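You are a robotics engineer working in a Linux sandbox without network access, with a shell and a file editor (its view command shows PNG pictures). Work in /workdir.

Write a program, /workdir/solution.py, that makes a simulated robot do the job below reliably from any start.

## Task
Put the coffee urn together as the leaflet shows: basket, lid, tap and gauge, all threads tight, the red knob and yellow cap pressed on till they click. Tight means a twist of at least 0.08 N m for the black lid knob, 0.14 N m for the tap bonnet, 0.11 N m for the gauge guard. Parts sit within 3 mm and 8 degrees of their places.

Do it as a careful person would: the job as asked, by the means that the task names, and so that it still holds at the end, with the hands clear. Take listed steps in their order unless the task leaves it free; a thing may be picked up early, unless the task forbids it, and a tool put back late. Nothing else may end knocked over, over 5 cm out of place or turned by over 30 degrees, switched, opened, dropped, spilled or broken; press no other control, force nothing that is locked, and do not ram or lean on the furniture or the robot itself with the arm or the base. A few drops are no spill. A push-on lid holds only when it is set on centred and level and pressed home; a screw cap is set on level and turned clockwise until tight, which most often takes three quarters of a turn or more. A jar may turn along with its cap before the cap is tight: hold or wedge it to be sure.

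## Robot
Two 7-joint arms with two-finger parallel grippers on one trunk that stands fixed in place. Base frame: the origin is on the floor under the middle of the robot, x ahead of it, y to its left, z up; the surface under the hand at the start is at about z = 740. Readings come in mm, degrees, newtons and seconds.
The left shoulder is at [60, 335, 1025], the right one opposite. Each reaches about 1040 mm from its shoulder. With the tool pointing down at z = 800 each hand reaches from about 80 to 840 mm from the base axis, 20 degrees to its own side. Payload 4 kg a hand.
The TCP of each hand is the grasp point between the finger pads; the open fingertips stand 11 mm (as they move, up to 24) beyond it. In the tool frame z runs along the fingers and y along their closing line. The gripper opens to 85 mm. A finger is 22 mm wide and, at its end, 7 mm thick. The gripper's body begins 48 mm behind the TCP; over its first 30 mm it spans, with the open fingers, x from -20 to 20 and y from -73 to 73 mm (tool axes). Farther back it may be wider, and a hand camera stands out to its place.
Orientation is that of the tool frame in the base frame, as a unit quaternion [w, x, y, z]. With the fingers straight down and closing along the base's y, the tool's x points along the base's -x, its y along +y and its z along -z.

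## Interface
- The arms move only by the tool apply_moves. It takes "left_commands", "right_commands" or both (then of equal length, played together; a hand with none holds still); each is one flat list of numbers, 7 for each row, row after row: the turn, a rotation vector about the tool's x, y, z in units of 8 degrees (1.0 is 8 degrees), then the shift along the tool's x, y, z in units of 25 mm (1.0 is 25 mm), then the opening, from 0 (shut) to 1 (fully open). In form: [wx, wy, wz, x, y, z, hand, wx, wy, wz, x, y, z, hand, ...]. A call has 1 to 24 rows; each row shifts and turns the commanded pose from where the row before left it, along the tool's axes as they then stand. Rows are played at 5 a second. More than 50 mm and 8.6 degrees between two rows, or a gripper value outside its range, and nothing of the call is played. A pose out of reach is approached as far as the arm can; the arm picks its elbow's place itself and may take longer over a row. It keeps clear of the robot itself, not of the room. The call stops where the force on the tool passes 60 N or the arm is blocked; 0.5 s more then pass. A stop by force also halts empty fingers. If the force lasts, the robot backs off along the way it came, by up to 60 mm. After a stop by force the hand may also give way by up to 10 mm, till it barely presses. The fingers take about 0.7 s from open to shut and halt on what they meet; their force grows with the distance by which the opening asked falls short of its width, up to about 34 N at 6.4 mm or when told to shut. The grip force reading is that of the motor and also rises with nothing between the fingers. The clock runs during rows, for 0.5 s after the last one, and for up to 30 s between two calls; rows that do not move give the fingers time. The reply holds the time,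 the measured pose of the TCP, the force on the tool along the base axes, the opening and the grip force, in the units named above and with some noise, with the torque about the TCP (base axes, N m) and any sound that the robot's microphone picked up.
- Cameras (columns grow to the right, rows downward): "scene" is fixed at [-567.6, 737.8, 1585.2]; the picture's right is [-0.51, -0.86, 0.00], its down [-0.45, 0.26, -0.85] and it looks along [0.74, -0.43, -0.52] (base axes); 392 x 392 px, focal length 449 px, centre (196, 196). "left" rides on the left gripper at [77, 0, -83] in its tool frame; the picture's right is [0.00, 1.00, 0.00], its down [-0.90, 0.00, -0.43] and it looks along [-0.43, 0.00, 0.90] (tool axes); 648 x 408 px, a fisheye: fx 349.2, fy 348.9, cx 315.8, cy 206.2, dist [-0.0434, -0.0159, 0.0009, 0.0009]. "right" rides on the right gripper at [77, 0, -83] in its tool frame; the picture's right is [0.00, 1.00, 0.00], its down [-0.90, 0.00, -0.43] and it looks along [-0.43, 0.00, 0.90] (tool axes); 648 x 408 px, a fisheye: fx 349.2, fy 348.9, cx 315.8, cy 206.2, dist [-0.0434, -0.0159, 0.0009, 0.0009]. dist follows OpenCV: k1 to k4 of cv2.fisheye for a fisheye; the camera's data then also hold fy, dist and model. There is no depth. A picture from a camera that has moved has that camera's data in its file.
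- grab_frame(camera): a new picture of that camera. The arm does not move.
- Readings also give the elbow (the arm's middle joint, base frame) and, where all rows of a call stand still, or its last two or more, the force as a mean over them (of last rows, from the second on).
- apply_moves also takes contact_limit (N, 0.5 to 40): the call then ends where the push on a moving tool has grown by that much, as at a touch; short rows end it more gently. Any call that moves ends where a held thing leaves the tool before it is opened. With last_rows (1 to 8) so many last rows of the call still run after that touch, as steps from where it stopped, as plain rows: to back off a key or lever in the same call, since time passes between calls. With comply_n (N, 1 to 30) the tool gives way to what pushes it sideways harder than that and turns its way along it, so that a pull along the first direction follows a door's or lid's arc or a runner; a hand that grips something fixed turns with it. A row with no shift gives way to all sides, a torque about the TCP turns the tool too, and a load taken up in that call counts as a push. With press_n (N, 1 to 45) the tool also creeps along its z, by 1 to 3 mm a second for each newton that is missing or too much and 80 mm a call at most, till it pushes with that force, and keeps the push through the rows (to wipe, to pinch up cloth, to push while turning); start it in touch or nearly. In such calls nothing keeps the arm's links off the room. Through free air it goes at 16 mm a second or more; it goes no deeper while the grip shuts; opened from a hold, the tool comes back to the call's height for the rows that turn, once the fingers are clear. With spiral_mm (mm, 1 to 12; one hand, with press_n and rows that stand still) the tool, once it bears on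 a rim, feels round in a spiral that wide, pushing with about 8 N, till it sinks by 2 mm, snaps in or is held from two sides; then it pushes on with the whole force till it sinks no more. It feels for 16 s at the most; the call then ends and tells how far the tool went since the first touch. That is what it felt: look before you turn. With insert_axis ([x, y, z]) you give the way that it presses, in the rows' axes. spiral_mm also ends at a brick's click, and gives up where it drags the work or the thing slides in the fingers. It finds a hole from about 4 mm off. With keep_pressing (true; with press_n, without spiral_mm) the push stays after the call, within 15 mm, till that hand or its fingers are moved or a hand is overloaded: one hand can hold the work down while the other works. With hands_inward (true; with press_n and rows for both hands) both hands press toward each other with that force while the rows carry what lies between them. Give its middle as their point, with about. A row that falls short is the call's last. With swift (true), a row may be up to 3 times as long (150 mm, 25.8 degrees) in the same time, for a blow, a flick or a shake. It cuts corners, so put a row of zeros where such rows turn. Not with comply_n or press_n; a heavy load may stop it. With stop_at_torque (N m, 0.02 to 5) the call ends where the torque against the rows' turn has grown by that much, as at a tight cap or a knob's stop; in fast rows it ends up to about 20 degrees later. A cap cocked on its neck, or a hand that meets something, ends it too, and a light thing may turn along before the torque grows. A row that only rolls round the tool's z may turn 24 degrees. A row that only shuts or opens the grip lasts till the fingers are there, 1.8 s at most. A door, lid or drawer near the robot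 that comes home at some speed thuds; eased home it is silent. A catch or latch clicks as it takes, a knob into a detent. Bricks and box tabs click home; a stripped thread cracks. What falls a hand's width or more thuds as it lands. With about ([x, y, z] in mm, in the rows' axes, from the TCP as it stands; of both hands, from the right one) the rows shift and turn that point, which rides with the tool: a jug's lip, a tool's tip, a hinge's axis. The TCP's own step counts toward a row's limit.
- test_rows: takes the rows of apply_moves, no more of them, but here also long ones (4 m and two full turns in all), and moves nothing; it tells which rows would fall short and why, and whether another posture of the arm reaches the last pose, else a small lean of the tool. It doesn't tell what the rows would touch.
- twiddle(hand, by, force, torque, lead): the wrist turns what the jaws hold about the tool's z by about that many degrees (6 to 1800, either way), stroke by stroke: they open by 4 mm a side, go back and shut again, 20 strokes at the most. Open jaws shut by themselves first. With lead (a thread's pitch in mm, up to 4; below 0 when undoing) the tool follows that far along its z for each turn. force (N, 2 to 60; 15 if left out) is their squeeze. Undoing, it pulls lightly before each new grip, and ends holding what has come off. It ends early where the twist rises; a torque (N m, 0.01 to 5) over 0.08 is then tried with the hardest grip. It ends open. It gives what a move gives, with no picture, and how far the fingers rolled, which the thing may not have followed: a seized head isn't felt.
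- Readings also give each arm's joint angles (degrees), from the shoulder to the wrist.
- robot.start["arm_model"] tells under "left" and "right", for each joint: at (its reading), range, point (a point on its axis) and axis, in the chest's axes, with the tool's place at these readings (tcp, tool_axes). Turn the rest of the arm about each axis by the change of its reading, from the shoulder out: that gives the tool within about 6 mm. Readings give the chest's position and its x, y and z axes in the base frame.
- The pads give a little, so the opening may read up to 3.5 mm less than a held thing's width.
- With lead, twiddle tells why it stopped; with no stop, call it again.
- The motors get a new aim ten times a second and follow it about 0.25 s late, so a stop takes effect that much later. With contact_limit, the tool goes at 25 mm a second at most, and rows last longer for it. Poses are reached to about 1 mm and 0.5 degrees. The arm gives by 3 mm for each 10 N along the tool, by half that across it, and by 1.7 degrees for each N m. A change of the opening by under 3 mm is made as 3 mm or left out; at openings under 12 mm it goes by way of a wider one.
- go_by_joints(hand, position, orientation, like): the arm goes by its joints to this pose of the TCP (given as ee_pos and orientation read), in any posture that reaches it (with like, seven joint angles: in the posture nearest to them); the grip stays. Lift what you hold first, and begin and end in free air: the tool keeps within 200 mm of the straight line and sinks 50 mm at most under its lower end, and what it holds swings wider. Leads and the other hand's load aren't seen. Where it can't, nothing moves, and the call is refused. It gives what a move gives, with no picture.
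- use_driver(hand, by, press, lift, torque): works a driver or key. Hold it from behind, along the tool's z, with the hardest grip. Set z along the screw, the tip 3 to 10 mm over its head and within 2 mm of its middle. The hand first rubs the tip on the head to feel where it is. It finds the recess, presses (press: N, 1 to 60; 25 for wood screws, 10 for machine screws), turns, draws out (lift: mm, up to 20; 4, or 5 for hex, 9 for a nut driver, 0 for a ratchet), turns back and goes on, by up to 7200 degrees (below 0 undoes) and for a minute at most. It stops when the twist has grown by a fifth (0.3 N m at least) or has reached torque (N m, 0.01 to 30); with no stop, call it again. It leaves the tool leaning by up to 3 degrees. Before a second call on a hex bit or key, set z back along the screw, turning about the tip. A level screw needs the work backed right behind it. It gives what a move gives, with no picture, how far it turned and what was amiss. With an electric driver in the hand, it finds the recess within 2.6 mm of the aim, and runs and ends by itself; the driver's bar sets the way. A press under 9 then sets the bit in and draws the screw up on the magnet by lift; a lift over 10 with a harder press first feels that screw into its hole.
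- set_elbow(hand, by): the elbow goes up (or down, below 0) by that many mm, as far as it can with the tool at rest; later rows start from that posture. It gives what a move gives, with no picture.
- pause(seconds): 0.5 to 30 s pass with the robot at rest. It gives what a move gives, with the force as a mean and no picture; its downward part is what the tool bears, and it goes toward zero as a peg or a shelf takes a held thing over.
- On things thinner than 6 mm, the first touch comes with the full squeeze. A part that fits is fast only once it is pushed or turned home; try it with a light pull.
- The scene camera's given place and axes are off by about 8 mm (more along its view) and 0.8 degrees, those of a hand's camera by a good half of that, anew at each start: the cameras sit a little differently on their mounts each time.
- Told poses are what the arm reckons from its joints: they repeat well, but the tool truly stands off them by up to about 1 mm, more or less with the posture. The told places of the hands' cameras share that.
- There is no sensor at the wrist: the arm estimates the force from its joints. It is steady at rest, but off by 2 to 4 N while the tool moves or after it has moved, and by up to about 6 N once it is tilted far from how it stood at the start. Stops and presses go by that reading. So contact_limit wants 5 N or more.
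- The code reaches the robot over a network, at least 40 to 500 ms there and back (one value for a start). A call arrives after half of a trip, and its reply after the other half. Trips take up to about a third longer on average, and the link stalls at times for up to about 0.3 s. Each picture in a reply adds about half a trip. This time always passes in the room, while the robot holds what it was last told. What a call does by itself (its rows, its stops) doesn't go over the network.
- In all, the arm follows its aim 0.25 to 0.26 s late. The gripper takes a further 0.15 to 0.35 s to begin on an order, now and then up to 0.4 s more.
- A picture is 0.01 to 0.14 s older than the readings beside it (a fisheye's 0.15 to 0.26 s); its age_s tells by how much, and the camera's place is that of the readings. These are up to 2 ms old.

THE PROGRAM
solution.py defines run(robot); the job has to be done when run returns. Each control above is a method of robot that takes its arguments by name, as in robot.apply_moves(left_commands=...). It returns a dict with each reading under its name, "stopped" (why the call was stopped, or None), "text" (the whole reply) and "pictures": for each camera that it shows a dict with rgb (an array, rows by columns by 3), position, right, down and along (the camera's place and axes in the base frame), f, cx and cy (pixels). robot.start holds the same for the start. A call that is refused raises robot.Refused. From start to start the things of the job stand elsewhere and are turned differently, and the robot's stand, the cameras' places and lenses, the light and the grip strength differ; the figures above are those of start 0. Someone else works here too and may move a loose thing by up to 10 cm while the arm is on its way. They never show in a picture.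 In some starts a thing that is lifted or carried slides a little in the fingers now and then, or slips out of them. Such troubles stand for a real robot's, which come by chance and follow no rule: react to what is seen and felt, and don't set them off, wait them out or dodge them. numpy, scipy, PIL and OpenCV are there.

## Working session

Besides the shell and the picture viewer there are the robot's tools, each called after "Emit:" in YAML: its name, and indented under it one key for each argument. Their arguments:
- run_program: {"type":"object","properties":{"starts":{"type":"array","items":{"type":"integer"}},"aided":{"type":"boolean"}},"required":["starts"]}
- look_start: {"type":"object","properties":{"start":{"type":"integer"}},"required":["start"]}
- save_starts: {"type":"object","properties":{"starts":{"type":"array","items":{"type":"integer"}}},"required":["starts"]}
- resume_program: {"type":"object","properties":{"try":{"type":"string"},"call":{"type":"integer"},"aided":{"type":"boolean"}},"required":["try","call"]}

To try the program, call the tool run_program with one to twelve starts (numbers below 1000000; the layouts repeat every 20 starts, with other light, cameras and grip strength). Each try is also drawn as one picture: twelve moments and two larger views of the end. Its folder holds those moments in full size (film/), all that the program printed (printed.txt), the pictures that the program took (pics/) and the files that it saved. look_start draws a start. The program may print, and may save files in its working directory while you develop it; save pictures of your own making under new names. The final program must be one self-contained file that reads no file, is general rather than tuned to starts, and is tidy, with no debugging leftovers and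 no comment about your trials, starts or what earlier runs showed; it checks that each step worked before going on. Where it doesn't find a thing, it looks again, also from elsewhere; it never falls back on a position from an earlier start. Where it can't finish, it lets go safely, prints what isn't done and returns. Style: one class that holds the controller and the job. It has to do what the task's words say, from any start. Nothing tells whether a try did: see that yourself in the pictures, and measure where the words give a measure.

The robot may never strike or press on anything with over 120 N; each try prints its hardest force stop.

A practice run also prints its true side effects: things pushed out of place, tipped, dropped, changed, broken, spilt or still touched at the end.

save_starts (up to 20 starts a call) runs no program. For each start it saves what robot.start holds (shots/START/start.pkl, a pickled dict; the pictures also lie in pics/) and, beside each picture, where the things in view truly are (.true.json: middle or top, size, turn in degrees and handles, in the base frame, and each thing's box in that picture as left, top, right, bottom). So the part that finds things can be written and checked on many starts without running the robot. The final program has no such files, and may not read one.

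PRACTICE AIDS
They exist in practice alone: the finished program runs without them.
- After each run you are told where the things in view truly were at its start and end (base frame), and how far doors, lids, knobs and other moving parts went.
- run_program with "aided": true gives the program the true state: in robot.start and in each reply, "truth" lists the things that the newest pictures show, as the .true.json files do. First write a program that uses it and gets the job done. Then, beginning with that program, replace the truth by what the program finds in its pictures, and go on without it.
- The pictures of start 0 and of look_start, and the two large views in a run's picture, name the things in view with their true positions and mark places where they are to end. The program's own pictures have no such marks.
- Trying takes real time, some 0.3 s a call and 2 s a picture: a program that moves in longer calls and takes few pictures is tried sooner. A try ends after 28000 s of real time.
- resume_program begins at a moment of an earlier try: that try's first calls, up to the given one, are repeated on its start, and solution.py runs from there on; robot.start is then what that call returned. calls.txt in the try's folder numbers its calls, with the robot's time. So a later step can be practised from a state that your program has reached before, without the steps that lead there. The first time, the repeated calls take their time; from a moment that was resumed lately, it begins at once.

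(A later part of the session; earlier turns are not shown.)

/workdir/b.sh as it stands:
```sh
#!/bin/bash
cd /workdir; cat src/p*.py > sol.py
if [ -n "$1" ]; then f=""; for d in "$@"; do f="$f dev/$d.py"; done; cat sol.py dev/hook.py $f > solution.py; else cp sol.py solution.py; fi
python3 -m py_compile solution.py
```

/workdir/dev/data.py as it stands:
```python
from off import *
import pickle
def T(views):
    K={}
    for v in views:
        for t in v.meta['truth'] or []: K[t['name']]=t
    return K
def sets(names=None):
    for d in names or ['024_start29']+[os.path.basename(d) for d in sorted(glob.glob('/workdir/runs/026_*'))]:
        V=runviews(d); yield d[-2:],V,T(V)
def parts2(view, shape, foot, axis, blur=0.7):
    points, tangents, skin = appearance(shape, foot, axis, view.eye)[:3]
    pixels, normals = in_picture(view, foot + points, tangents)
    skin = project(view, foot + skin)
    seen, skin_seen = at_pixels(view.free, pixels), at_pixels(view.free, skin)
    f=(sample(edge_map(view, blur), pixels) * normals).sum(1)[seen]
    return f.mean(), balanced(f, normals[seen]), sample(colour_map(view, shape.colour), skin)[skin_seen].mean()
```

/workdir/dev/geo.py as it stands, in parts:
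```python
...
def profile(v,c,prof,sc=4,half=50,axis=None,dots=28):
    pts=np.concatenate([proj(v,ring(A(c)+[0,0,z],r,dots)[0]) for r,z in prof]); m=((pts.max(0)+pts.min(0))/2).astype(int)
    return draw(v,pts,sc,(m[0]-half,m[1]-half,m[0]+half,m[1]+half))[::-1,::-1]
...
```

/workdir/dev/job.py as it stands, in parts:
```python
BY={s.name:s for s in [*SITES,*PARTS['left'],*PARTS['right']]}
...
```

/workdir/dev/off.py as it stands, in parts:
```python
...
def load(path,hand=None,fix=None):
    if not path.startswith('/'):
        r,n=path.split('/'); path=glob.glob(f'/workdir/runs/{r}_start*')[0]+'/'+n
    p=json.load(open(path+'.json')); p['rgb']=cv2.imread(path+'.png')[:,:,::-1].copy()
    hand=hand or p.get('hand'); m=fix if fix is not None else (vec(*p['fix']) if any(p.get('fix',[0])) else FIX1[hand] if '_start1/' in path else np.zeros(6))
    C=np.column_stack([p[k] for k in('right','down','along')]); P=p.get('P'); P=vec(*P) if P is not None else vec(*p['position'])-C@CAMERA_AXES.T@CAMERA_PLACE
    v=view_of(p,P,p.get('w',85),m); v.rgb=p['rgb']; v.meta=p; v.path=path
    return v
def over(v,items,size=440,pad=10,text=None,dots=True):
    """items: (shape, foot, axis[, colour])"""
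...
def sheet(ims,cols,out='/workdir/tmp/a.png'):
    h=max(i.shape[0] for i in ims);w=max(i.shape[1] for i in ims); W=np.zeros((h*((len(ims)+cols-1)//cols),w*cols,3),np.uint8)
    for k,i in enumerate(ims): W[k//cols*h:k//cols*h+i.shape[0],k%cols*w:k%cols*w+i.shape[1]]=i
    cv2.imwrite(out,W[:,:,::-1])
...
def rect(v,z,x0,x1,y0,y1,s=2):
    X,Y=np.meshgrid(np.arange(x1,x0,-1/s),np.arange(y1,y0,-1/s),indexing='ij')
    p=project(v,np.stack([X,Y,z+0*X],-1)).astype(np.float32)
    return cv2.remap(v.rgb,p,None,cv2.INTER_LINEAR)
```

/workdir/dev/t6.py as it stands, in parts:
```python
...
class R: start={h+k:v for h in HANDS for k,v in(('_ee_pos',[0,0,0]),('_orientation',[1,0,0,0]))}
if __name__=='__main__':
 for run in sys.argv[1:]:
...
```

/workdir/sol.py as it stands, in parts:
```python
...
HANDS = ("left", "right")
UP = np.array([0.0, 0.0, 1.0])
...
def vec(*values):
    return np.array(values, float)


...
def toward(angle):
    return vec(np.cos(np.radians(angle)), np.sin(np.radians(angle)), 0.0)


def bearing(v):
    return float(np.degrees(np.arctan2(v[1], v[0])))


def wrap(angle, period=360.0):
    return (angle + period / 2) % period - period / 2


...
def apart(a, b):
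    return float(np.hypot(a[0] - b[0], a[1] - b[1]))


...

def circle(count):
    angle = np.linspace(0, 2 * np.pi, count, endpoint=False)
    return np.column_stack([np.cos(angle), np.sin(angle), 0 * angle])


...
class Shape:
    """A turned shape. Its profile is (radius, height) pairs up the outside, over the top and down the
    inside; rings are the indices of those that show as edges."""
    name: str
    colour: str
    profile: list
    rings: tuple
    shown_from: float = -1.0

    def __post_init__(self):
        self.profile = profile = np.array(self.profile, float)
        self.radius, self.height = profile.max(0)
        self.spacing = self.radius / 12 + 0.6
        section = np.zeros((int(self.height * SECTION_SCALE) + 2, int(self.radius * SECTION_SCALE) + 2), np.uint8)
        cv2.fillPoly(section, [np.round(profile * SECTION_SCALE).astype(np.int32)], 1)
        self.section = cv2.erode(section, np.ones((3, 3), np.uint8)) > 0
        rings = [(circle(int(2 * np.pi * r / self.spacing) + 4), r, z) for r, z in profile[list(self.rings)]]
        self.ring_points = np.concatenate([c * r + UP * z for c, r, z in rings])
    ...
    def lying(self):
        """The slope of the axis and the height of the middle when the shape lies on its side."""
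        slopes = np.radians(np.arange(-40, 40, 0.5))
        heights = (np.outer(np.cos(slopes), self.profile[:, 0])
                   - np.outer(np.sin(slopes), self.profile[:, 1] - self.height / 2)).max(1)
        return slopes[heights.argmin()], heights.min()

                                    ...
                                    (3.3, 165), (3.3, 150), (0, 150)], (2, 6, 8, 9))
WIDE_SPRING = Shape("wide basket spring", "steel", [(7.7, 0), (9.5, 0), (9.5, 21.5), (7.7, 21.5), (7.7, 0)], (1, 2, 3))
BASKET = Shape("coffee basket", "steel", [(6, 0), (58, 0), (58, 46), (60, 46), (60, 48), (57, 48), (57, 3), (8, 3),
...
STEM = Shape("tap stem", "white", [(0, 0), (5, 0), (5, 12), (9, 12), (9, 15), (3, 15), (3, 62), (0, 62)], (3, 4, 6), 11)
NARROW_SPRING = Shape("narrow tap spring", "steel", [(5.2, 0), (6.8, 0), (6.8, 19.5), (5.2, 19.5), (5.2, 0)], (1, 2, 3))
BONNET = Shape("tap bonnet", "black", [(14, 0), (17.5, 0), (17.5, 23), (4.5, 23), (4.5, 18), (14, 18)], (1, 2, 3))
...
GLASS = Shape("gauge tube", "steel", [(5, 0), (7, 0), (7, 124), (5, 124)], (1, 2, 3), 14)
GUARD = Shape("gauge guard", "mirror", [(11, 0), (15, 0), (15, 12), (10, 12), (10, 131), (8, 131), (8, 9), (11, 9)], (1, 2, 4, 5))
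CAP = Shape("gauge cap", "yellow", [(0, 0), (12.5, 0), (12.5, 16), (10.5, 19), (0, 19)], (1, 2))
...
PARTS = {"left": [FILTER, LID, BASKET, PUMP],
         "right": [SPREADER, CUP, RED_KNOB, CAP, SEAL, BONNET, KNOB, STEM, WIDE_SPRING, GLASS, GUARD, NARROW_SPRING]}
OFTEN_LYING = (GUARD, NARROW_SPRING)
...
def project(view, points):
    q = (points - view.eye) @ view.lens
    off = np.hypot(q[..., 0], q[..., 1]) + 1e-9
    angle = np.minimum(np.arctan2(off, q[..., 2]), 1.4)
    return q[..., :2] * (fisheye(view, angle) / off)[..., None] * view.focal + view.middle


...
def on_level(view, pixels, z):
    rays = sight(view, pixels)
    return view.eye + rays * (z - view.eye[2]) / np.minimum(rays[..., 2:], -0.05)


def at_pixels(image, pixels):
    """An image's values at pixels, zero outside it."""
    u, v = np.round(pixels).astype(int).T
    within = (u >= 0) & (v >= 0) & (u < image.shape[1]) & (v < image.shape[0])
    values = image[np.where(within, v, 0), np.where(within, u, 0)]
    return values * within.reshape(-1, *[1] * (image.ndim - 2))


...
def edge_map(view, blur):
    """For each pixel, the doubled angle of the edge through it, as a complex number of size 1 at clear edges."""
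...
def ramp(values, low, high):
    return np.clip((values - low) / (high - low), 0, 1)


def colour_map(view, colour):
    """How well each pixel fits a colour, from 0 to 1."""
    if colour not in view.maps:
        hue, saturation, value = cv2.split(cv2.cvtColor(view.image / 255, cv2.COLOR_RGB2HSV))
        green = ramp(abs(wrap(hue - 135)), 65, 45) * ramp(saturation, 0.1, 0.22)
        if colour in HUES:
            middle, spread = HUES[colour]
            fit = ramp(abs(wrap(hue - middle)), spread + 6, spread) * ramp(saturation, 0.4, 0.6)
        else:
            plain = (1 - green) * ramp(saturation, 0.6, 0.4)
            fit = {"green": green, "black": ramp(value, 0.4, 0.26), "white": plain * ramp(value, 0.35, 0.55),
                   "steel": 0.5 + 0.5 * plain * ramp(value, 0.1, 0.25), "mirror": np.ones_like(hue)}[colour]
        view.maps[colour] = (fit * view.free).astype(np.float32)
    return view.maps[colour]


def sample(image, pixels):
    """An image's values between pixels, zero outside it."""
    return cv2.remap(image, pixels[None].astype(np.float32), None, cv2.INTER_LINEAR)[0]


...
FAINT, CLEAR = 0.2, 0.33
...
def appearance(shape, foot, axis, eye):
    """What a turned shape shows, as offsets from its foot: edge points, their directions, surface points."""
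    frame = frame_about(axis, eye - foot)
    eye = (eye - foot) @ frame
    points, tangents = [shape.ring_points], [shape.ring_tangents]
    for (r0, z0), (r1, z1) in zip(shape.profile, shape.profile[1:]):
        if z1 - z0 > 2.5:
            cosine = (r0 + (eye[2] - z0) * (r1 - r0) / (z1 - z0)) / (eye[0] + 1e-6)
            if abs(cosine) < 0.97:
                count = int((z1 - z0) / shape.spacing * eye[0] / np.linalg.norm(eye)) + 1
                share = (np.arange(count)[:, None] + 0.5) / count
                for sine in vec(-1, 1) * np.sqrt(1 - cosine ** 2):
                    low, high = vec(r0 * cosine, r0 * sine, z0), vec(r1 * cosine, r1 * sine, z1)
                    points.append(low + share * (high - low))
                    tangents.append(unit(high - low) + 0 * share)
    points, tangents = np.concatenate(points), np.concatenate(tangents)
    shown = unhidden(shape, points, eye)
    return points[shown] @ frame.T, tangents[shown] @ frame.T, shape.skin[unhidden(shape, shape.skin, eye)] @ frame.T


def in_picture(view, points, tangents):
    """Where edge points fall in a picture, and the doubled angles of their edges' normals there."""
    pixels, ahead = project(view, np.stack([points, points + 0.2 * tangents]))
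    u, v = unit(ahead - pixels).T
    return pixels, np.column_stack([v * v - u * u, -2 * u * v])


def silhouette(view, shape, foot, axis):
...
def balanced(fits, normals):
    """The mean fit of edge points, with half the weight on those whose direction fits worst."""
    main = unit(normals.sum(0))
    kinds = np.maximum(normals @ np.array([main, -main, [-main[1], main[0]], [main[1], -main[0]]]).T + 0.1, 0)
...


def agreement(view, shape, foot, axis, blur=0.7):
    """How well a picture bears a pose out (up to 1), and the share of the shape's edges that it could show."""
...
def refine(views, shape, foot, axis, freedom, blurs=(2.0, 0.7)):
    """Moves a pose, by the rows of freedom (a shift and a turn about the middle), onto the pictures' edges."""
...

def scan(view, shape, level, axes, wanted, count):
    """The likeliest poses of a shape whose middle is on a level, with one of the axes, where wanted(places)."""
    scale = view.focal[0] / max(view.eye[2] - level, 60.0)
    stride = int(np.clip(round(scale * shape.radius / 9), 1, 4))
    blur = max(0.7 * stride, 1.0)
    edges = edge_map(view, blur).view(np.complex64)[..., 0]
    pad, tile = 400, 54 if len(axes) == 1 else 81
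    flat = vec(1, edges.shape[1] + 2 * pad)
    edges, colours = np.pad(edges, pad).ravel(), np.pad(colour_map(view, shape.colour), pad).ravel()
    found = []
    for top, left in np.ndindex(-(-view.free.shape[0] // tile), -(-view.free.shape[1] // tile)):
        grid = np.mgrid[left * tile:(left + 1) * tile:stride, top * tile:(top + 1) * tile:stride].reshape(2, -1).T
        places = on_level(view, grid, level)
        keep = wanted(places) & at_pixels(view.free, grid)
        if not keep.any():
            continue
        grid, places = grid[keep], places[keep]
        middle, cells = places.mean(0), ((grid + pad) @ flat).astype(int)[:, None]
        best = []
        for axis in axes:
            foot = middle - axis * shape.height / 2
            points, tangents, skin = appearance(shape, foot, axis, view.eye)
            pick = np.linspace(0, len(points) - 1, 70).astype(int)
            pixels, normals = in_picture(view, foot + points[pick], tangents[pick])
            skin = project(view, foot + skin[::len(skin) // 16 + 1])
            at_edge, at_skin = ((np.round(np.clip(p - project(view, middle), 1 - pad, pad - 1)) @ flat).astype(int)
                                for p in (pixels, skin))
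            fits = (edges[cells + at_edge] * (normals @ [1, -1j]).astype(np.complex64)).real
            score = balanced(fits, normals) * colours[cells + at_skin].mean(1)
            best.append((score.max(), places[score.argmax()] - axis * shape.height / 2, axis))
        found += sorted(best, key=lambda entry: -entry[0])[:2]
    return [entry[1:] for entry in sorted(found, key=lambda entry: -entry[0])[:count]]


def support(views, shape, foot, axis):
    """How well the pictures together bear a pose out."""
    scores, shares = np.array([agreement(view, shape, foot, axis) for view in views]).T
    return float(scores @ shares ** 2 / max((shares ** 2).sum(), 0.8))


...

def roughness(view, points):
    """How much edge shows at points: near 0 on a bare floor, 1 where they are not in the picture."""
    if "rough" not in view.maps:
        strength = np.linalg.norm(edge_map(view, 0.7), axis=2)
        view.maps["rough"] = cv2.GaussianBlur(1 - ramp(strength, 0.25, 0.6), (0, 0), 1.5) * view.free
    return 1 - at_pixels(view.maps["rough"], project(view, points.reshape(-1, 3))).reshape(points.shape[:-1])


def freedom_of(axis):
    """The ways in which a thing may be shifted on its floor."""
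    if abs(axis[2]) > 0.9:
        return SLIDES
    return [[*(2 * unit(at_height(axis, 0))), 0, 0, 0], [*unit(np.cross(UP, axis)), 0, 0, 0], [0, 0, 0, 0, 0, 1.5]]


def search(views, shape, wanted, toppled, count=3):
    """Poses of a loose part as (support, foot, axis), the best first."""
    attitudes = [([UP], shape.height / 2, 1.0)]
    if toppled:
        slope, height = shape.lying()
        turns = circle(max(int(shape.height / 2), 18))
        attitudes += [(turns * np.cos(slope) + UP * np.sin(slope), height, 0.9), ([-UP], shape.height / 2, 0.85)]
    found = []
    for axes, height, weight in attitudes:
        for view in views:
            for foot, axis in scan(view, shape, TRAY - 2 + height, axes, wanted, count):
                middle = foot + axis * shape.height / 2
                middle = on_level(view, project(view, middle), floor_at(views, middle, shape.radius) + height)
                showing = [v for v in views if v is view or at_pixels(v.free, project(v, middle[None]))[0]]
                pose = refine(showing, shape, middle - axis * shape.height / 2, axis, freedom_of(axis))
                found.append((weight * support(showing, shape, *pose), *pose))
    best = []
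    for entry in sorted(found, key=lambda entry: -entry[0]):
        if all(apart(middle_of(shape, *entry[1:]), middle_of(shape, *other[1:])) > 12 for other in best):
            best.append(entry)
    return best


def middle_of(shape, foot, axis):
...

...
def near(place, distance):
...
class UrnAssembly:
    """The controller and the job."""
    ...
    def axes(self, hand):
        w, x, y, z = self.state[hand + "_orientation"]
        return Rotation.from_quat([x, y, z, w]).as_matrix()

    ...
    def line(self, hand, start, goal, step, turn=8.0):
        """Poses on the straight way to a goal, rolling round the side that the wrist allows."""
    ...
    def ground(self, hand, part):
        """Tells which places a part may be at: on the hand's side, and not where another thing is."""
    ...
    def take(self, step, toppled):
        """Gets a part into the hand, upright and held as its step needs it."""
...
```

```bash
cd /workdir/dev && cat > t9.py <<'E'
from data import *
S=pickle.load(open('/workdir/tmp/S.pkl','rb')); BY={p.name:p for p in PARTS['right']}
VS={v.path:v for s,V,K in sets() for v in V}
for n in ('seat cup','red tap knob','gauge cap','gauge seal','tap bonnet','black lid knob','tap stem'):
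    D={}
    for path,g,_ in S[n]:
        v=VS[path]; p=BY[n]; sk=project(v,g+appearance(p,g,UP,v.eye)[2]); hsv=cv2.cvtColor(v.image/255,cv2.COLOR_RGB2HSV)
        D.setdefault(path.split('/')[-2][-2:],[]).append(at_pixels(hsv,sk))
    print(n)
    for s,x in D.items():
        if s in('24','30','35'): continue
        x=np.concatenate(x); m=np.median(x[:,0]) if n!='red tap knob' else 0; x[:,0]=wrap(x[:,0]-m)+m; q=np.percentile(x,[15,50,85],axis=0)
        print('  ',s,'H',q[:,0].round(),'S',q[:,1].round(2),'V',q[:,2].round(2))
print('table / tray')
for s,V,K in sets():
    c=vec(*K['seat cup']['centre']); out=[]
    for P in (c+np.mgrid[-60:250:10,-420:-330:10,0:1].reshape(3,-1).T, c+np.mgrid[-30:250:10,-230:20:10,0:1].reshape(3,-1).T):
        P[:,2]=742; x=np.concatenate([at_pixels(cv2.cvtColor(v.image/255,cv2.COLOR_RGB2HSV),project(v,P))[at_pixels(v.free,project(v,P))] for v in V if v.meta['hand']=='right']); q=np.percentile(x,[15,50,85],axis=0)
        out+=['H',q[:,0].round(),'S',q[:,1].round(2),'V',q[:,2].round(2),'|']
    print(s,*out)
E
python3 t9.py
```

```text
seat cup
   29 H [17. 23. 28.] S [0.49 0.57 0.76] V [0.43 0.72 0.94]
   20 H [20. 25. 36.] S [0.44 0.56 0.74] V [0.35 0.63 0.77]
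   22 H [21. 26. 39.] S [0.38 0.52 0.67] V [0.51 0.84 0.94]
   26 H [20. 25. 32.] S [0.5  0.62 0.77] V [0.38 0.74 0.92]
   34 H [17. 27. 38.] S [0.33 0.45 0.63] V [0.47 0.82 0.96]
   36 H [18. 22. 29.] S [0.53 0.64 0.81] V [0.36 0.59 0.81]
red tap knob
   29 H [ 5. 10. 23.] S [0.47 0.6  0.75] V [0.51 0.79 0.99]
   20 H [ 4. 11. 28.] S [0.37 0.57 0.7 ] V [0.39 0.61 0.82]
   22 H [ 4. 11. 26.] S [0.38 0.54 0.67] V [0.5  0.76 0.96]
   26 H [ 5. 11. 25.] S [0.45 0.62 0.74] V [0.39 0.68 0.95]
   34 H [ 4.  9. 25.] S [0.33 0.5  0.67] V [0.53 0.86 1.  ]
   36 H [ 5. 12. 26.] S [0.45 0.62 0.73] V [0.37 0.65 0.9 ]
gauge cap
   29 H [37. 40. 41.] S [0.49 0.73 0.81] V [0.62 0.8  0.94]
   26 H [41. 42. 59.] S [0.45 0.71 0.78] V [0.46 0.73 0.97]
   34 H [50. 60. 70.] S [0.31 0.45 0.6 ] V [0.66 0.94 1.  ]
gauge seal
   29 H [207. 218. 220.] S [0.45 0.55 0.59] V [0.43 0.73 0.82]
   20 H [210. 218. 221.] S [0.45 0.5  0.58] V [0.42 0.7  0.83]
   22 H [210. 218. 220.] S [0.39 0.44 0.52] V [0.75 0.8  0.83]
   26 H [222. 224. 231.] S [0.21 0.4  0.51] V [0.37 0.64 0.73]
   34 H [142. 210. 223.] S [0.26 0.4  0.51] V [0.58 0.74 0.9 ]
   36 H [211. 217. 219.] S [0.45 0.55 0.6 ] V [0.57 0.67 0.74]
tap bonnet
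   29 H [ 28.  32. 112.] S [0.13 0.15 0.25] V [0.18 0.33 0.47]
   20 H [ 47.  91. 138.] S [0.02 0.05 0.29] V [0.15 0.28 0.38]
   22 H [ 33.  56. 135.] S [0.03 0.06 0.26] V [0.2  0.34 0.44]
   26 H [ 31.  35. 113.] S [0.12 0.14 0.25] V [0.17 0.35 0.44]
   34 H [-11.  13. 138.] S [0.03 0.04 0.23] V [0.22 0.43 0.55]
   36 H [ 41.  45. 118.] S [0.1  0.12 0.26] V [0.15 0.3  0.42]
black lid knob
   29 H [30. 32. 34.] S [0.14 0.21 0.24] V [0.21 0.27 0.42]
   20 H [40. 51. 77.] S [0.03 0.07 0.12] V [0.2  0.28 0.47]
   22 H [37. 42. 50.] S [0.06 0.12 0.16] V [0.24 0.28 0.46]
   26 H [ 32.  93. 120.] S [0.13 0.19 0.24] V [0.22 0.32 0.45]
   34 H [20. 31. 44.] S [0.05 0.08 0.14] V [0.28 0.37 0.59]
   36 H [ 45. 108. 128.] S [0.1  0.2  0.26] V [0.2  0.28 0.41]
tap stem
   29 H [42. 66. 96.] S [0.07 0.14 0.17] V [0.68 0.87 0.99]
   20 H [ 70. 111. 135.] S [0.06 0.09 0.15] V [0.6  0.75 0.86]
   22 H [ 81. 118. 145.] S [0.04 0.09 0.15] V [0.69 0.86 0.95]
   26 H [44. 67. 95.] S [0.1  0.15 0.19] V [0.63 0.81 0.97]
   34 H [ 64. 121. 140.] S [0.01 0.06 0.13] V [0.75 0.95 1.  ]
   36 H [49. 78. 98.] S [0.12 0.14 0.19] V [0.57 0.75 0.87]
table / tray
29 H [34. 35. 35.] S [0.25 0.26 0.27] V [0.6  0.64 0.68] | H [ 58. 127. 133.] S [0.13 0.25 0.3 ] V [0.61 0.73 0.84] |
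20 H [39. 41. 45.] S [0.13 0.18 0.2 ] V [0.44 0.49 0.59] | H [138. 143. 146.] S [0.07 0.31 0.35] V [0.54 0.64 0.72] |
22 H [39. 40. 42.] S [0.19 0.2  0.21] V [0.57 0.6  0.67] | H [103. 140. 143.] S [0.06 0.28 0.33] V [0.62 0.76 0.89] |
24 H [37. 39. 40.] S [0.22 0.24 0.25] V [0.57 0.61 0.66] | H [ 79. 133. 136.] S [0.09 0.28 0.32] V [0.62 0.75 0.85] |
26 H [34. 35. 36.] S [0.26 0.27 0.28] V [0.57 0.6  0.64] | H [ 40. 127. 132.] S [0.12 0.26 0.31] V [0.57 0.7  0.81] |
30 H [33. 35. 36.] S [0.25 0.26 0.27] V [0.54 0.57 0.6 ] | H [ 81. 131. 137.] S [0.1  0.28 0.32] V [0.55 0.64 0.73] |
34 H [32. 34. 37.] S [0.15 0.18 0.19] V [0.63 0.7  0.76] | H [132. 143. 145.] S [0.05 0.27 0.31] V [0.76 0.9  1.  ] |
35 H [33. 34. 35.] S [0.2  0.21 0.22] V [0.54 0.57 0.6 ] | H [ 39. 140. 143.] S [0.09 0.29 0.33] V [0.58 0.69 0.8 ] |
36 H [39. 39. 40.] S [0.24 0.25 0.25] V [0.53 0.56 0.6 ] | H [ 64. 132. 135.] S [0.1  0.3  0.33] V [0.56 0.67 0.8 ] |
```

```bash
cd /workdir/dev && cat > t8.py <<'E'
from data import *
ims=[];b=[]
for s,V,K in sets():
    t=K['gauge guard']; c=vec(*t['centre'])
    for v in V:
        if 'close_gauge_guard' in v.path and s!='29':
            if t['tilt']>5: ims.append(rect(v,c[2],c[0]-77,c[0]+77,c[1]-77,c[1]+77,2.5))
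            else: ims.append(over(v,[(GUARD,c-65.5*UP,UP)],size=385,pad=15,dots=0))
        if 'close_narrow' in v.path and s!='29' and 'narrow tap spring' in K:
            d=vec(*K['narrow tap spring']['centre']); b.append(rect(v,d[2],d[0]-19,d[0]+19,d[1]-19,d[1]+19,5))
sheet(ims,4,'/workdir/tmp/b.png'); sheet(b,8,'/workdir/tmp/c.png')
sheet([cv2.imread('/workdir/tmp/b.png')[:,:,::-1]],1); A=cv2.imread('/workdir/tmp/b.png'); B=cv2.imread('/workdir/tmp/c.png'); cv2.imwrite('/workdir/tmp/a.png',np.vstack([A[:,:B.shape[1]],B]))
E
python3 t8.py
```

```text
(no output)
```

View /workdir/tmp/a.png

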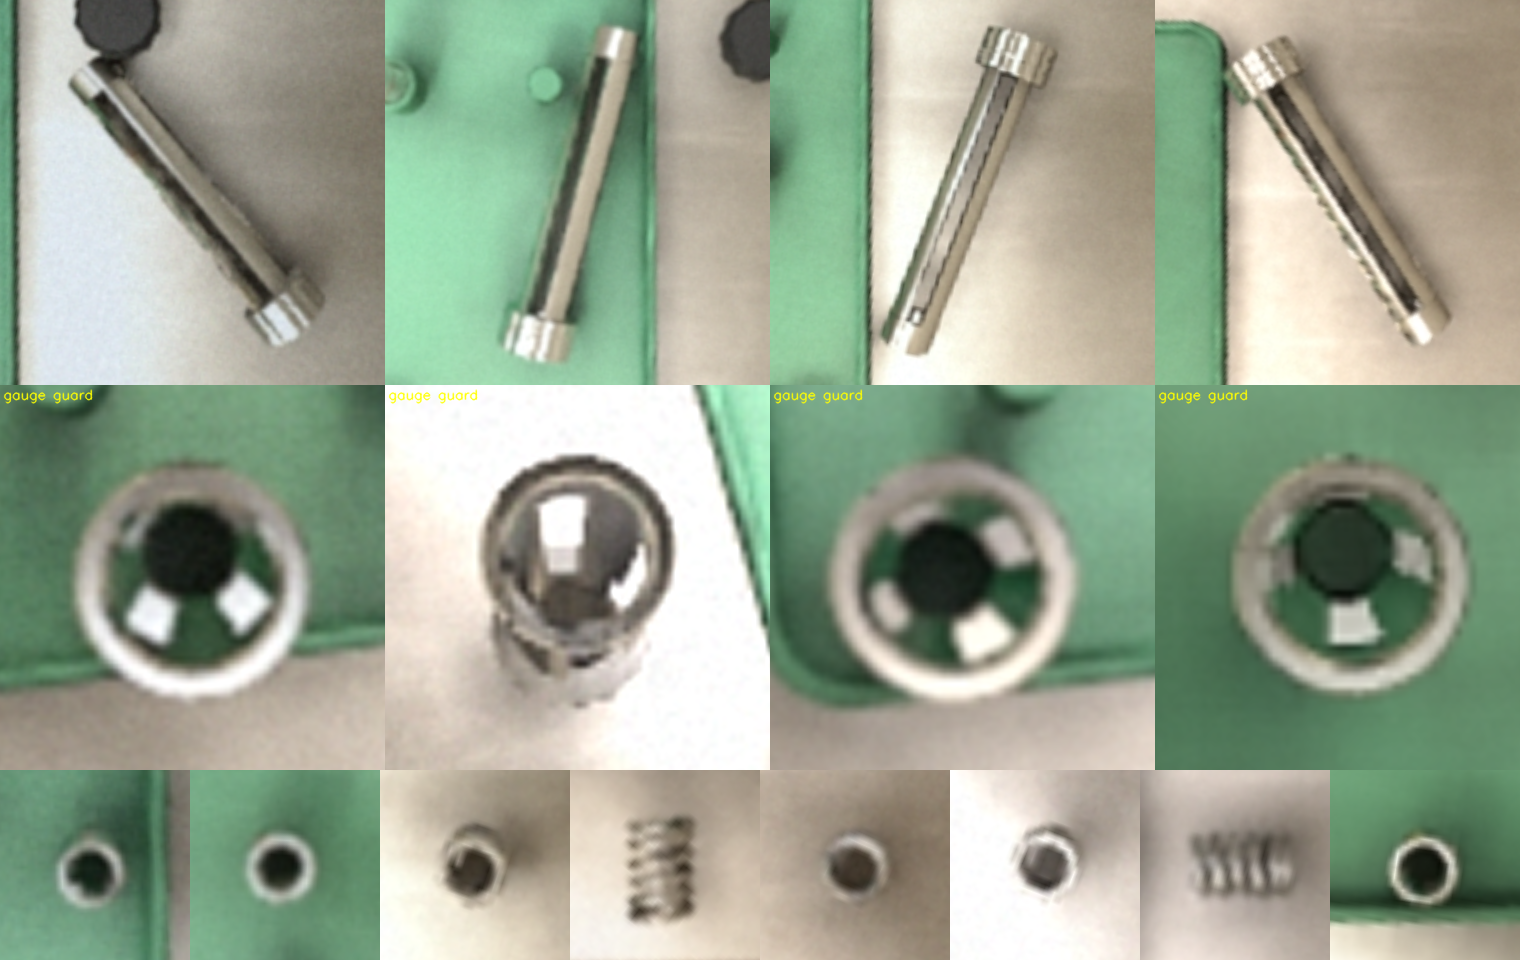

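```bash
cd /workdir && cat > dev/ed.py <<'E'
import os
os.chdir('/workdir')
p0,p1,p2,p3,p4,p5=['src/'+n+'.py' for n in('p0_head','p1_parts','p2_vision','p3_arm','p4_find','p5_job')]; job='dev/job.py'
def sub(f,a,b,c=1):
    s=open(f).read(); assert a in s,(f,a[:60]); open(f,'w').write(s.replace(a,b,c))
def between(f,a,b,new):
    s=open(f).read(); i=s.index(a); j=s.index(b,i) if b else len(s); open(f,'w').write(s[:i]+new+s[j:])
E
PYTHONPATH=dev python3 - <<'E'
from ed import *
between(p1,'HUES = ','\n\n\ndef circle','''# Hue, its spread and the least saturation of the plain colours.
HUES = {"red": (7, 11, 0.28), "orange": (26, 9, 0.31), "yellow": (51, 15, 0.31), "blue": (218, 18, 0.16)}''')
sub(p1,'''inside; rings are the indices of those that show as edges."""''','''inside; rings are the indices of those that show as edges. Its longest wall may show a grain of
    lines, "along" or "across" its axis."""''')
sub(p1,'    shown_from: float = -1.0\n','    shown_from: float = -1.0\n    grain: str = ""\n')
sub(p1,'(7.7, 21.5), (7.7, 0)], (1, 2, 3))','(7.7, 21.5), (7.7, 0)], (1, 2, 3), grain="across")')
sub(p1,'(5.2, 19.5), (5.2, 0)], (1, 2, 3))','(5.2, 19.5), (5.2, 0)], (1, 2, 3), grain="across")')
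sub(p1,'GUARD = Shape("gauge guard", "mirror",','GUARD = Shape("gauge guard", "steel",')
sub(p1,'(8, 9), (11, 9)], (1, 2, 4, 5))','(8, 9), (11, 9)], (1, 2, 4, 5), grain="along")')
between(p2,'        if colour in HUES:','        view.maps[colour] =','''        if colour in HUES:
            middle, spread, least = HUES[colour]
            fit = ramp(abs(wrap(hue - middle)), spread + 6, spread) * ramp(saturation, least, least + 0.14)
        else:
            plain = (1 - green) * ramp(saturation, 0.6, 0.4)
            light = value / np.percentile(value[view.free], 70)
            fit = {"green": green, "black": ramp(light, 0.8, 0.62), "white": plain * ramp(light, 0.5, 0.75),
                   "steel": 0.25 + 0.75 * plain * ramp(value, 0.08, 0.2), "mirror": np.ones_like(hue)}[colour]
''')
sub(p2,'''    points, tangents = np.concatenate(points), np.concatenate(tangents)
    shown =''','''    if shape.grain and abs(eye[0]) > abs(eye[2] - shape.height / 2):
        wall = np.diff(shape.profile[:, 1]).argmax()
        (radius, z0), (_, z1) = shape.profile[wall:wall + 2]
        for z in np.arange(z0 + 2, z1 - 1, 2.5 * shape.spacing):
            around = np.array([toward(angle) for angle in (-32, -11, 11, 32)])
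            points.append(around * radius + UP * z)
            tangents.append(np.cross(UP, around) if shape.grain == "across" else UP + 0 * around)
    points, tangents = np.concatenate(points), np.concatenate(tangents)
    shown =''')
between(p2,'def scan(','def support','''def scan(view, shape, level, axes, wanted, count):
    """The likeliest poses of a shape whose middle is on a level, with one of the axes, where wanted(places)."""
    scale = view.focal[0] / max(view.eye[2] - level, 60.0)
    stride = int(np.clip(round(scale * shape.radius / 9), 1, 4))
    pad, tile = 200, 54 if len(axes) == 1 else 84
    edges = np.pad(edge_map(view, max(0.7 * stride, 1.0)).view(np.complex64)[..., 0], pad)
    colours = np.pad(colour_map(view, shape.colour), pad)
    found = []
    for top, left in np.ndindex(-(-view.free.shape[0] // tile), -(-view.free.shape[1] // tile)):
        grid = np.mgrid[left * tile:(left + 1) * tile:stride, top * tile:(top + 1) * tile:stride].T
        places = on_level(view, grid, level)
        keep = (wanted(places.reshape(-1, 3)) & at_pixels(view.free, grid.reshape(-1, 2))).reshape(grid.shape[:2])
        if not keep.any():
            continue
        rows, columns = np.nonzero(keep)
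        row, column = int(rows.mean()), int(columns.mean())

        def values(image, offsets):
            """The image at offsets from each kept place, exactly along one row and one column of the tile."""
            across, down = (project(view, line[:, None] + offsets) for line in (places[row], places[:, column]))
            across, down = (np.round(p).astype(int) @ [1, image.shape[1]] for p in (across + pad, down - down[row]))
            return image.take(across[columns] + down[rows], mode="clip")

        best = []
        for axis in axes:
            half = axis * shape.height / 2
            foot = places[row, column] - half
            points, tangents, skin = appearance(shape, foot, axis, view.eye)
            pick = np.linspace(0, len(points) - 1, 90).astype(int)
            _, normals = in_picture(view, foot + points[pick], tangents[pick])
            fits = (values(edges, points[pick] - half) * (normals @ [1, -1j]).astype(np.complex64)).real
            score = balanced(fits, normals) * values(colours, skin[::len(skin) // 16 + 1] - half).mean(1)
            best.append((score.max(), places[keep][score.argmax()] - half, axis))
        found += sorted(best, key=lambda entry: -entry[0])[:2]
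    return [entry[1:] for entry in sorted(found, key=lambda entry: -entry[0])[:count]]


''')
between(p2,'def roughness','def freedom_of','''def bare_map(view):
    """Near 1 where a picture shows a bare floor, 0 on edges and where it shows nothing."""
    if "bare" not in view.maps:
        strength = np.linalg.norm(edge_map(view, 0.7), axis=2)
        view.maps["bare"] = cv2.GaussianBlur(1 - ramp(strength, 0.3, 0.65), (0, 0), 1.5) * view.free
    return view.maps["bare"]


def roughness(view, points):
    return 1 - at_pixels(bare_map(view), project(view, points.reshape(-1, 3))).reshape(points.shape[:-1])


def isolation(view, shape, foot, axis):
    """How bare the picture is just outside a shape's outline."""
    gap = cv2.distanceTransform((~silhouette(view, shape, foot, axis)).astype(np.uint8), cv2.DIST_L2, 3)
    around = (gap > 4) & (gap < 10) & view.free
    return float(bare_map(view)[around].mean()) if around.any() else 0.0


''')
sub(p2,"found.append((weight * support(showing, shape, *pose), *pose))","found.append((weight * support(showing, shape, *pose) * (0.4 + 0.6 * isolation(view, shape, *pose)), *pose))")
E
./b.sh; cd dev; cat > bench.py <<'E'
from data import *
class R: start={h+k:v for h in HANDS for k,v in(('_ee_pos',[0,0,0]),('_orientation',[1,0,0,0]))}
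def fmt(p,r,c):
    return ' '.join('%.2f%s%s'%(s,'' if a[2]>.9 else 'L%d'%bearing(a) if a[2]>-.9 else 'D','*%.1f'%apart(middle_of(p,f,a),c) if apart(middle_of(p,f,a),c)<12 else '') for s,f,a in r[:3])
def one(a):
    s,V,K=next(sets([a])); j=UrnAssembly(R); h='right'; O=[v for v in V if 'over_right' in v.path][-4:]; out=s+' '; t0=time.time(); hard=''
    for p in PARTS[h]:
        r=search(O,p,j.ground(h,p),p in OFTEN_LYING,4); c=vec(*K[p.name]['centre']) if p.name in K else np.zeros(3)
        if r and r[0][0]>FAINT: j.loose[p]=r[0][1:]
        if p in (GUARD,NARROW_SPRING,GLASS,WIDE_SPRING): hard+=' | '+p.name[:7]+' '+fmt(p,r,c)
        else: out+='%s %.2f%s/%.2f '%(p.name.split()[-1][:4],r[0][0],'' if apart(middle_of(p,*r[0][1:]),c)<4 else '!',r[1][0] if len(r)>1 else 0)
    out+='%.0fs\n   '%(time.time()-t0)+hard+'\n    close'
    for p in (GLASS,GUARD,NARROW_SPRING):
        for v in V:
            if 'close_'+p.name.replace(' ','_') in v.path and p.name in K:
                c=vec(*K[p.name]['centre']); g,n=j.ground(h,p),near(c,140)
                out+=' | '+p.name[:7]+' '+fmt(p,search([v],p,lambda x:g(x)&n(x),p in OFTEN_LYING,5),c)
    return out
if __name__=='__main__':
    from multiprocessing import Pool
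    cv2.setNumThreads(1)
    for o in Pool(2).map(one,sys.argv[1:] or ['024_start29']+[os.path.basename(d) for d in sorted(glob.glob('/workdir/runs/026_*'))],1): print(o)
E
time OMP_NUM_THREADS=1 OPENBLAS_NUM_THREADS=1 python3 bench.py
```

```text
29 spre 0.73/0.19 cup 0.69/0.04 knob 0.57/0.06 cap 0.70/0.05 seal 0.62/0.13 bonn 0.72/0.52 knob 0.75/0.57 stem 0.55/0.14 48s
    | wide ba 0.50*1.0 0.16 0.15 | gauge t 0.34*0.4 0.24 0.22 | gauge g 0.26L-176 0.19L93 0.18 | narrow  0.26*0.8 0.21L-93 0.17D
    close | gauge t 0.30*0.4 0.14 0.14 | gauge g 0.16L106 0.14L8 0.13D | narrow  0.52*1.3 0.25 0.23L-86
20 spre 0.54/0.12 cup 0.56/0.03 knob 0.52/0.03 cap 0.41!/0.03 seal 0.61/0.14 bonn 0.68/0.34 knob 0.48/0.40 stem 0.47/0.10 47s
    | wide ba 0.28*1.3 0.20 0.17 | gauge t 0.34*0.9 0.24 0.19 | gauge g 0.24L-175 0.21L38 0.19 | narrow  0.25*0.3 0.18 0.18
    close | gauge t 0.47*1.6 0.15 0.14 | gauge g 0.25 0.18L-131*11.5 0.18L-147*1.3 | narrow  0.37*1.4 0.20L-62 0.08L-40
22 spre 0.67/0.14 cup 0.55/0.03 knob 0.48/0.04 cap 0.50!/0.02 seal 0.57/0.13 bonn 0.61/0.53 knob 0.76/0.48 stem 0.54/0.13 48s
    | wide ba 0.40*2.4 0.19 0.15 | gauge t 0.29 0.27*1.0 0.21 | gauge g 0.26L-173 0.16D 0.15 | narrow  0.32*3.2 0.18 0.16
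    close | gauge t 0.62*0.9 0.16 0.13 | gauge g 0.25 0.11L175 0.10L-16*4.1 | narrow  0.57*0.7 0.23L95 0.22L77
24 spre 0.59/0.13 cup 0.63/0.03 knob 0.57/0.04 cap 0.47!/0.03 seal 0.64/0.17 bonn 0.73/0.39 knob 0.61/0.46 stem 0.48/0.21 52s
    | wide ba 0.37*0.8 0.23 0.18 | gauge t 0.29 0.25*0.4 0.18 | gauge g 0.30L-174 0.24D 0.19L159*11.6 | narrow  0.44*1.1 0.38 0.20L18
    close | gauge t 0.48*0.3 0.14 0.12 | gauge g 0.19L-20 0.18L-20*2.0 0.12D | narrow  0.43*0.7 0.24L-89 0.23L-82
26 spre 0.67/0.12 cup 0.64/0.04 knob 0.49/0.04 cap 0.58/0.02 seal 0.62/0.13 bonn 0.74/0.49 knob 0.63/0.21 stem 0.46/0.17 49s
    | wide ba 0.44*1.9 0.26 0.17 | gauge t 0.30*1.9 0.27 0.24 | gauge g 0.27L-147*3.6 0.24L0 0.21L179 | narrow  0.33 0.14L0 0.14L-82
    close | gauge t 0.38*1.1 0.15 0.12 | gauge g 0.21L32*3.8 0.20L32 0.18 | narrow  0.22 0.22L-1 0.21L6
30 spre 0.64/0.14 cup 0.77/0.02 knob 0.66/0.08 cap 0.72!/0.06 seal 0.72/0.06 bonn 0.76/0.35 knob 0.61/0.21 stem 0.60/0.11 49s
    | wide ba 0.45*0.7 0.20 0.14 | gauge t 0.36*0.4 0.16 0.15 | gauge g 0.25*0.9 0.17L0 0.16L-174 | narrow  0.30*1.0 0.22L7 0.19
    close | gauge t 0.71*0.4 0.13 0.10 | gauge g 0.56*0.3 0.16L0 0.15L0 | narrow  0.45*0.2 0.26 0.14L-50
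34 spre 0.59/0.13 cup 0.42/0.03 knob 0.48/0.04 cap 0.33/0.03 seal 0.30/0.12 bonn 0.73/0.44 knob 0.68/0.49 stem 0.54/0.09 41s
    | wide ba 0.49*1.2 0.20 0.16 | gauge t 0.27 0.23 0.18 | gauge g 0.41*0.8 0.28L-174 0.17D | narrow  0.36*0.6 0.15L13 0.13D
    close | gauge t 0.59*0.5 0.16 0.10 | gauge g 0.34 0.18 0.13L88 | narrow  0.48*1.6 0.17L-69 0.13L-150
35 spre 0.68/0.15 cup 0.67/0.03 knob 0.63/0.12 cap 0.69!/0.01 seal 0.67/0.06 bonn 0.78/0.46 knob 0.76/0.54 stem 0.57/0.18 41s
    | wide ba 0.48*0.9 0.31 0.24 | gauge t 0.32*0.5 0.21 0.19 | gauge g 0.35*0.6 0.23L93 0.17 | narrow  0.35 0.21L-161 0.21L8
    close | gauge t 0.82*0.6 0.15 0.08 | gauge g 0.45*1.0 0.18L-103 0.18L11 | narrow  0.29*8.3 0.11L74 0.10
36 spre 0.64/0.11 cup 0.74/0.03 knob 0.63/0.07 cap 0.63!/0.06 seal 0.56/0.07 bonn 0.76/0.41 knob 0.74/0.23 stem 0.50/0.11 39s
    | wide ba 0.38*2.0 0.22 0.15 | gauge t 0.31*0.7 0.16 0.11 | gauge g 0.35*0.4 0.20L24 0.18L2 | narrow  0.35*0.4 0.22L4 0.17L9
    close | gauge t 0.74*0.6 0.13 0.10 | gauge g 0.56*1.0 0.19 0.16L-5 | narrow  0.40*0.4 0.21L87 0.19L-91
real	4m12.373s
user	7m41.088s
sys	0m1.442s
```

```bash
cd /workdir/dev && cat > t8.py <<'E'
from data import *
ims=[]
G={'29':-74,'20':33,'22':-13.5,'24':159,'26':-147}
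for s,V,K in sets():
  for p,ang in ((GUARD,G.get(s)),(NARROW_SPRING,{'26':0,'35':90}.get(s))):
    if ang is None: continue
    t=K[p.name]; c=vec(*t['centre']); v=[v for v in V if 'close_'+p.name.replace(' ','_') in v.path][0]
    sl,hh=p.lying(); best=[]
    for d in(-3,0,3):
        ax=toward(ang+d)*np.cos(sl)+UP*np.sin(sl); f,ax=refine([v],p,c-ax*p.height/2,ax,freedom_of(ax),(2,.7)); best.append((agreement(v,p,f,ax)[0],f,ax))
    sc,f,ax=max(best,key=lambda b:b[0]); print(s,p.name,'%.2f'%sc,np.array(parts2(v,p,f,ax)),'iso %.2f'%isolation(v,p,f,ax),middle_of(p,f,ax)-c,bearing(ax))
    pts,tg,_=appearance(p,f,ax,v.eye); px,nm=in_picture(v,f+pts,tg); fit=(sample(edge_map(v,.7),px)*nm).sum(1)
    m=(px.max(0)+px.min(0))/2; half=(px.max(0)-px.min(0)).max()/2+8; k=380/2/half; M=np.array([[k,0,190-k*m[0]],[0,k,190-k*m[1]]])
    im=cv2.warpAffine(v.rgb,M,(380,380),flags=cv2.INTER_CUBIC)
    for q,x in zip(px@M[:,:2].T+M[:,2],fit): cv2.circle(im,(int(q[0]*16),int(q[1]*16)),20,(255,0,0) if x<-.1 else (0,0,255) if x>.4 else (255,255,0),-1,cv2.LINE_AA,4)
    ims.append(im)
sheet(ims,4)
E
python3 t8.py
```

```text
29 gauge guard 0.19 [0.54 0.31 0.62] iso 0.57 [ 1.4  -2.96  0.  ] -73.82995085193735
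20 gauge guard 0.26 [0.45 0.26 1.  ] iso 0.71 [-0.61  0.06  0.  ] 40.899489920922754
22 gauge guard 0.14 [0.46 0.22 0.61] iso 0.69 [ 3.04 -2.12  0.  ] -16.830914713466594
24 gauge guard 0.21 [0.52 0.21 1.  ] iso 0.81 [-2.89  1.26  0.  ] 158.77305437300208
26 gauge guard 0.22 [0.48 0.22 1.  ] iso 0.59 [ 2.33 -2.85  0.  ] -147.65234349047287
26 narrow tap spring 0.33 [0.38 0.33 1.  ] iso 0.78 [-0.09  1.    0.  ] 3.6199997692297217
35 narrow tap spring 0.30 [0.32 0.3  1.  ] iso 0.26 [-0.13  3.3   0.  ] 84.15722189651007
```

View /workdir/tmp/a.png

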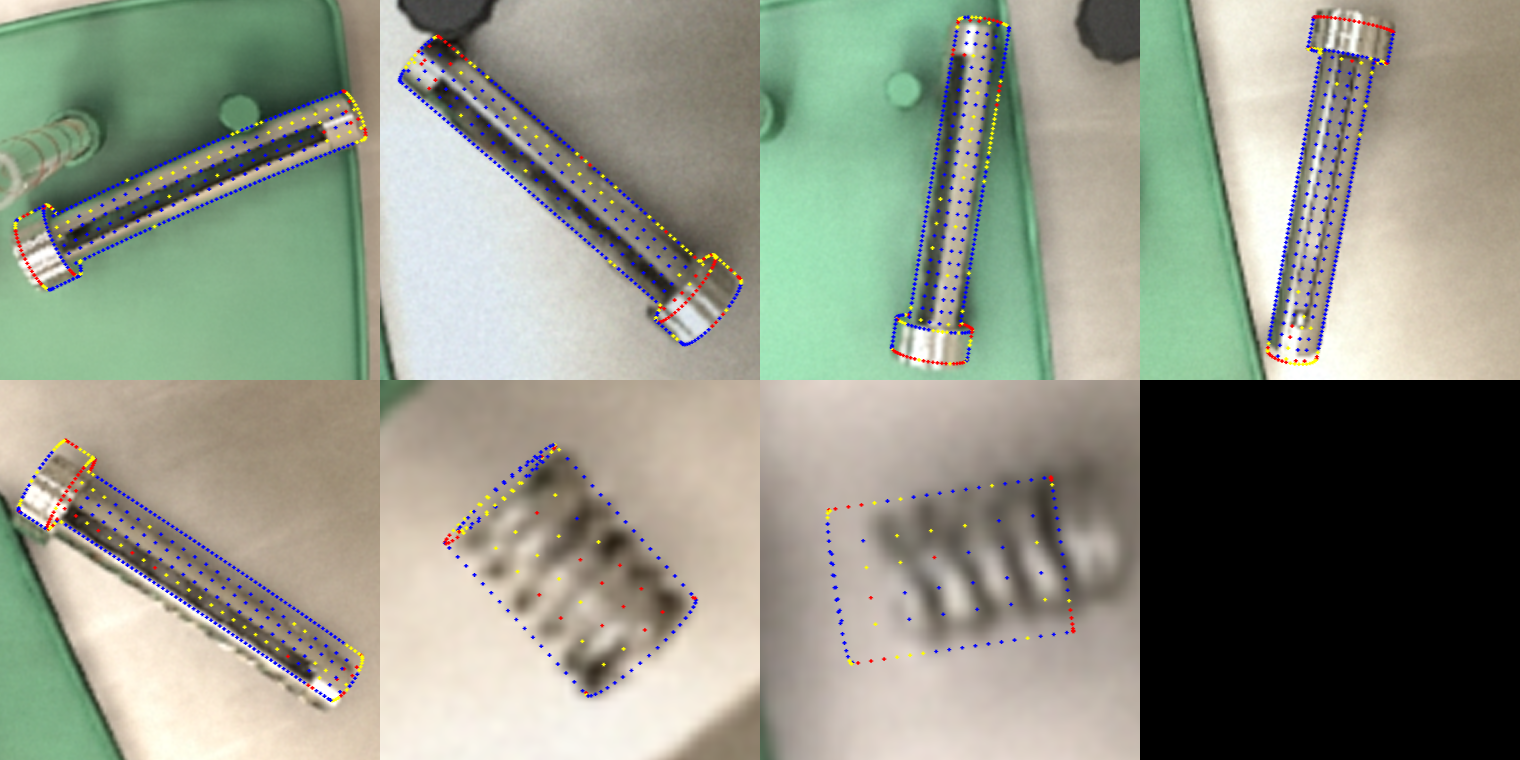

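```bash
cd /workdir/dev && cat > t8.py <<'E'
from data import *
def busy(v):
    image=np.sqrt(v.image+8); fine=((image-cv2.GaussianBlur(image,(0,0),1.2))**2).sum(2); fine=cv2.GaussianBlur(fine,(0,0),1.3)
    return (fine/(fine+0.004+5*np.median(fine[v.free]))*v.free).astype(np.float32), np.median(fine[v.free])
ims=[];b=[]
for s,V,K in sets():
  for p,ok in ((GUARD,s in('29','20','22','26')),(NARROW_SPRING,s in('26','35','30','34'))):
    if not ok: continue
    c=vec(*K[p.name]['centre']); v=[v for v in V if 'close_'+p.name.replace(' ','_') in v.path][0]
    o=min([v for v in V if 'over_right' in v.path and at_pixels(v.free,project(v,c[None]))[0]],key=lambda v:apart(v.eye,c))
    for w in (v,o):
        m,med=busy(w); print(s,'%.4f'%med,end=' '); w.rgb=np.dstack([(m*255).astype(np.uint8)]*3); h=77 if p is GUARD else 30
        (ims if p is GUARD else b).append(rect(w,c[2],c[0]-h,c[0]+h,c[1]-h,c[1]+h,95/h))
sheet(ims+b,8)
E
python3 t8.py
```

```text
29 0.0011 29 0.0010 20 0.0047 20 0.0048 22 0.0021 22 0.0022 26 0.0018 26 0.0024 26 0.0024 26 0.0024 30 0.0038 30 0.0049 34 0.0037 34 0.0038 35 0.0017 35 0.0018 
```

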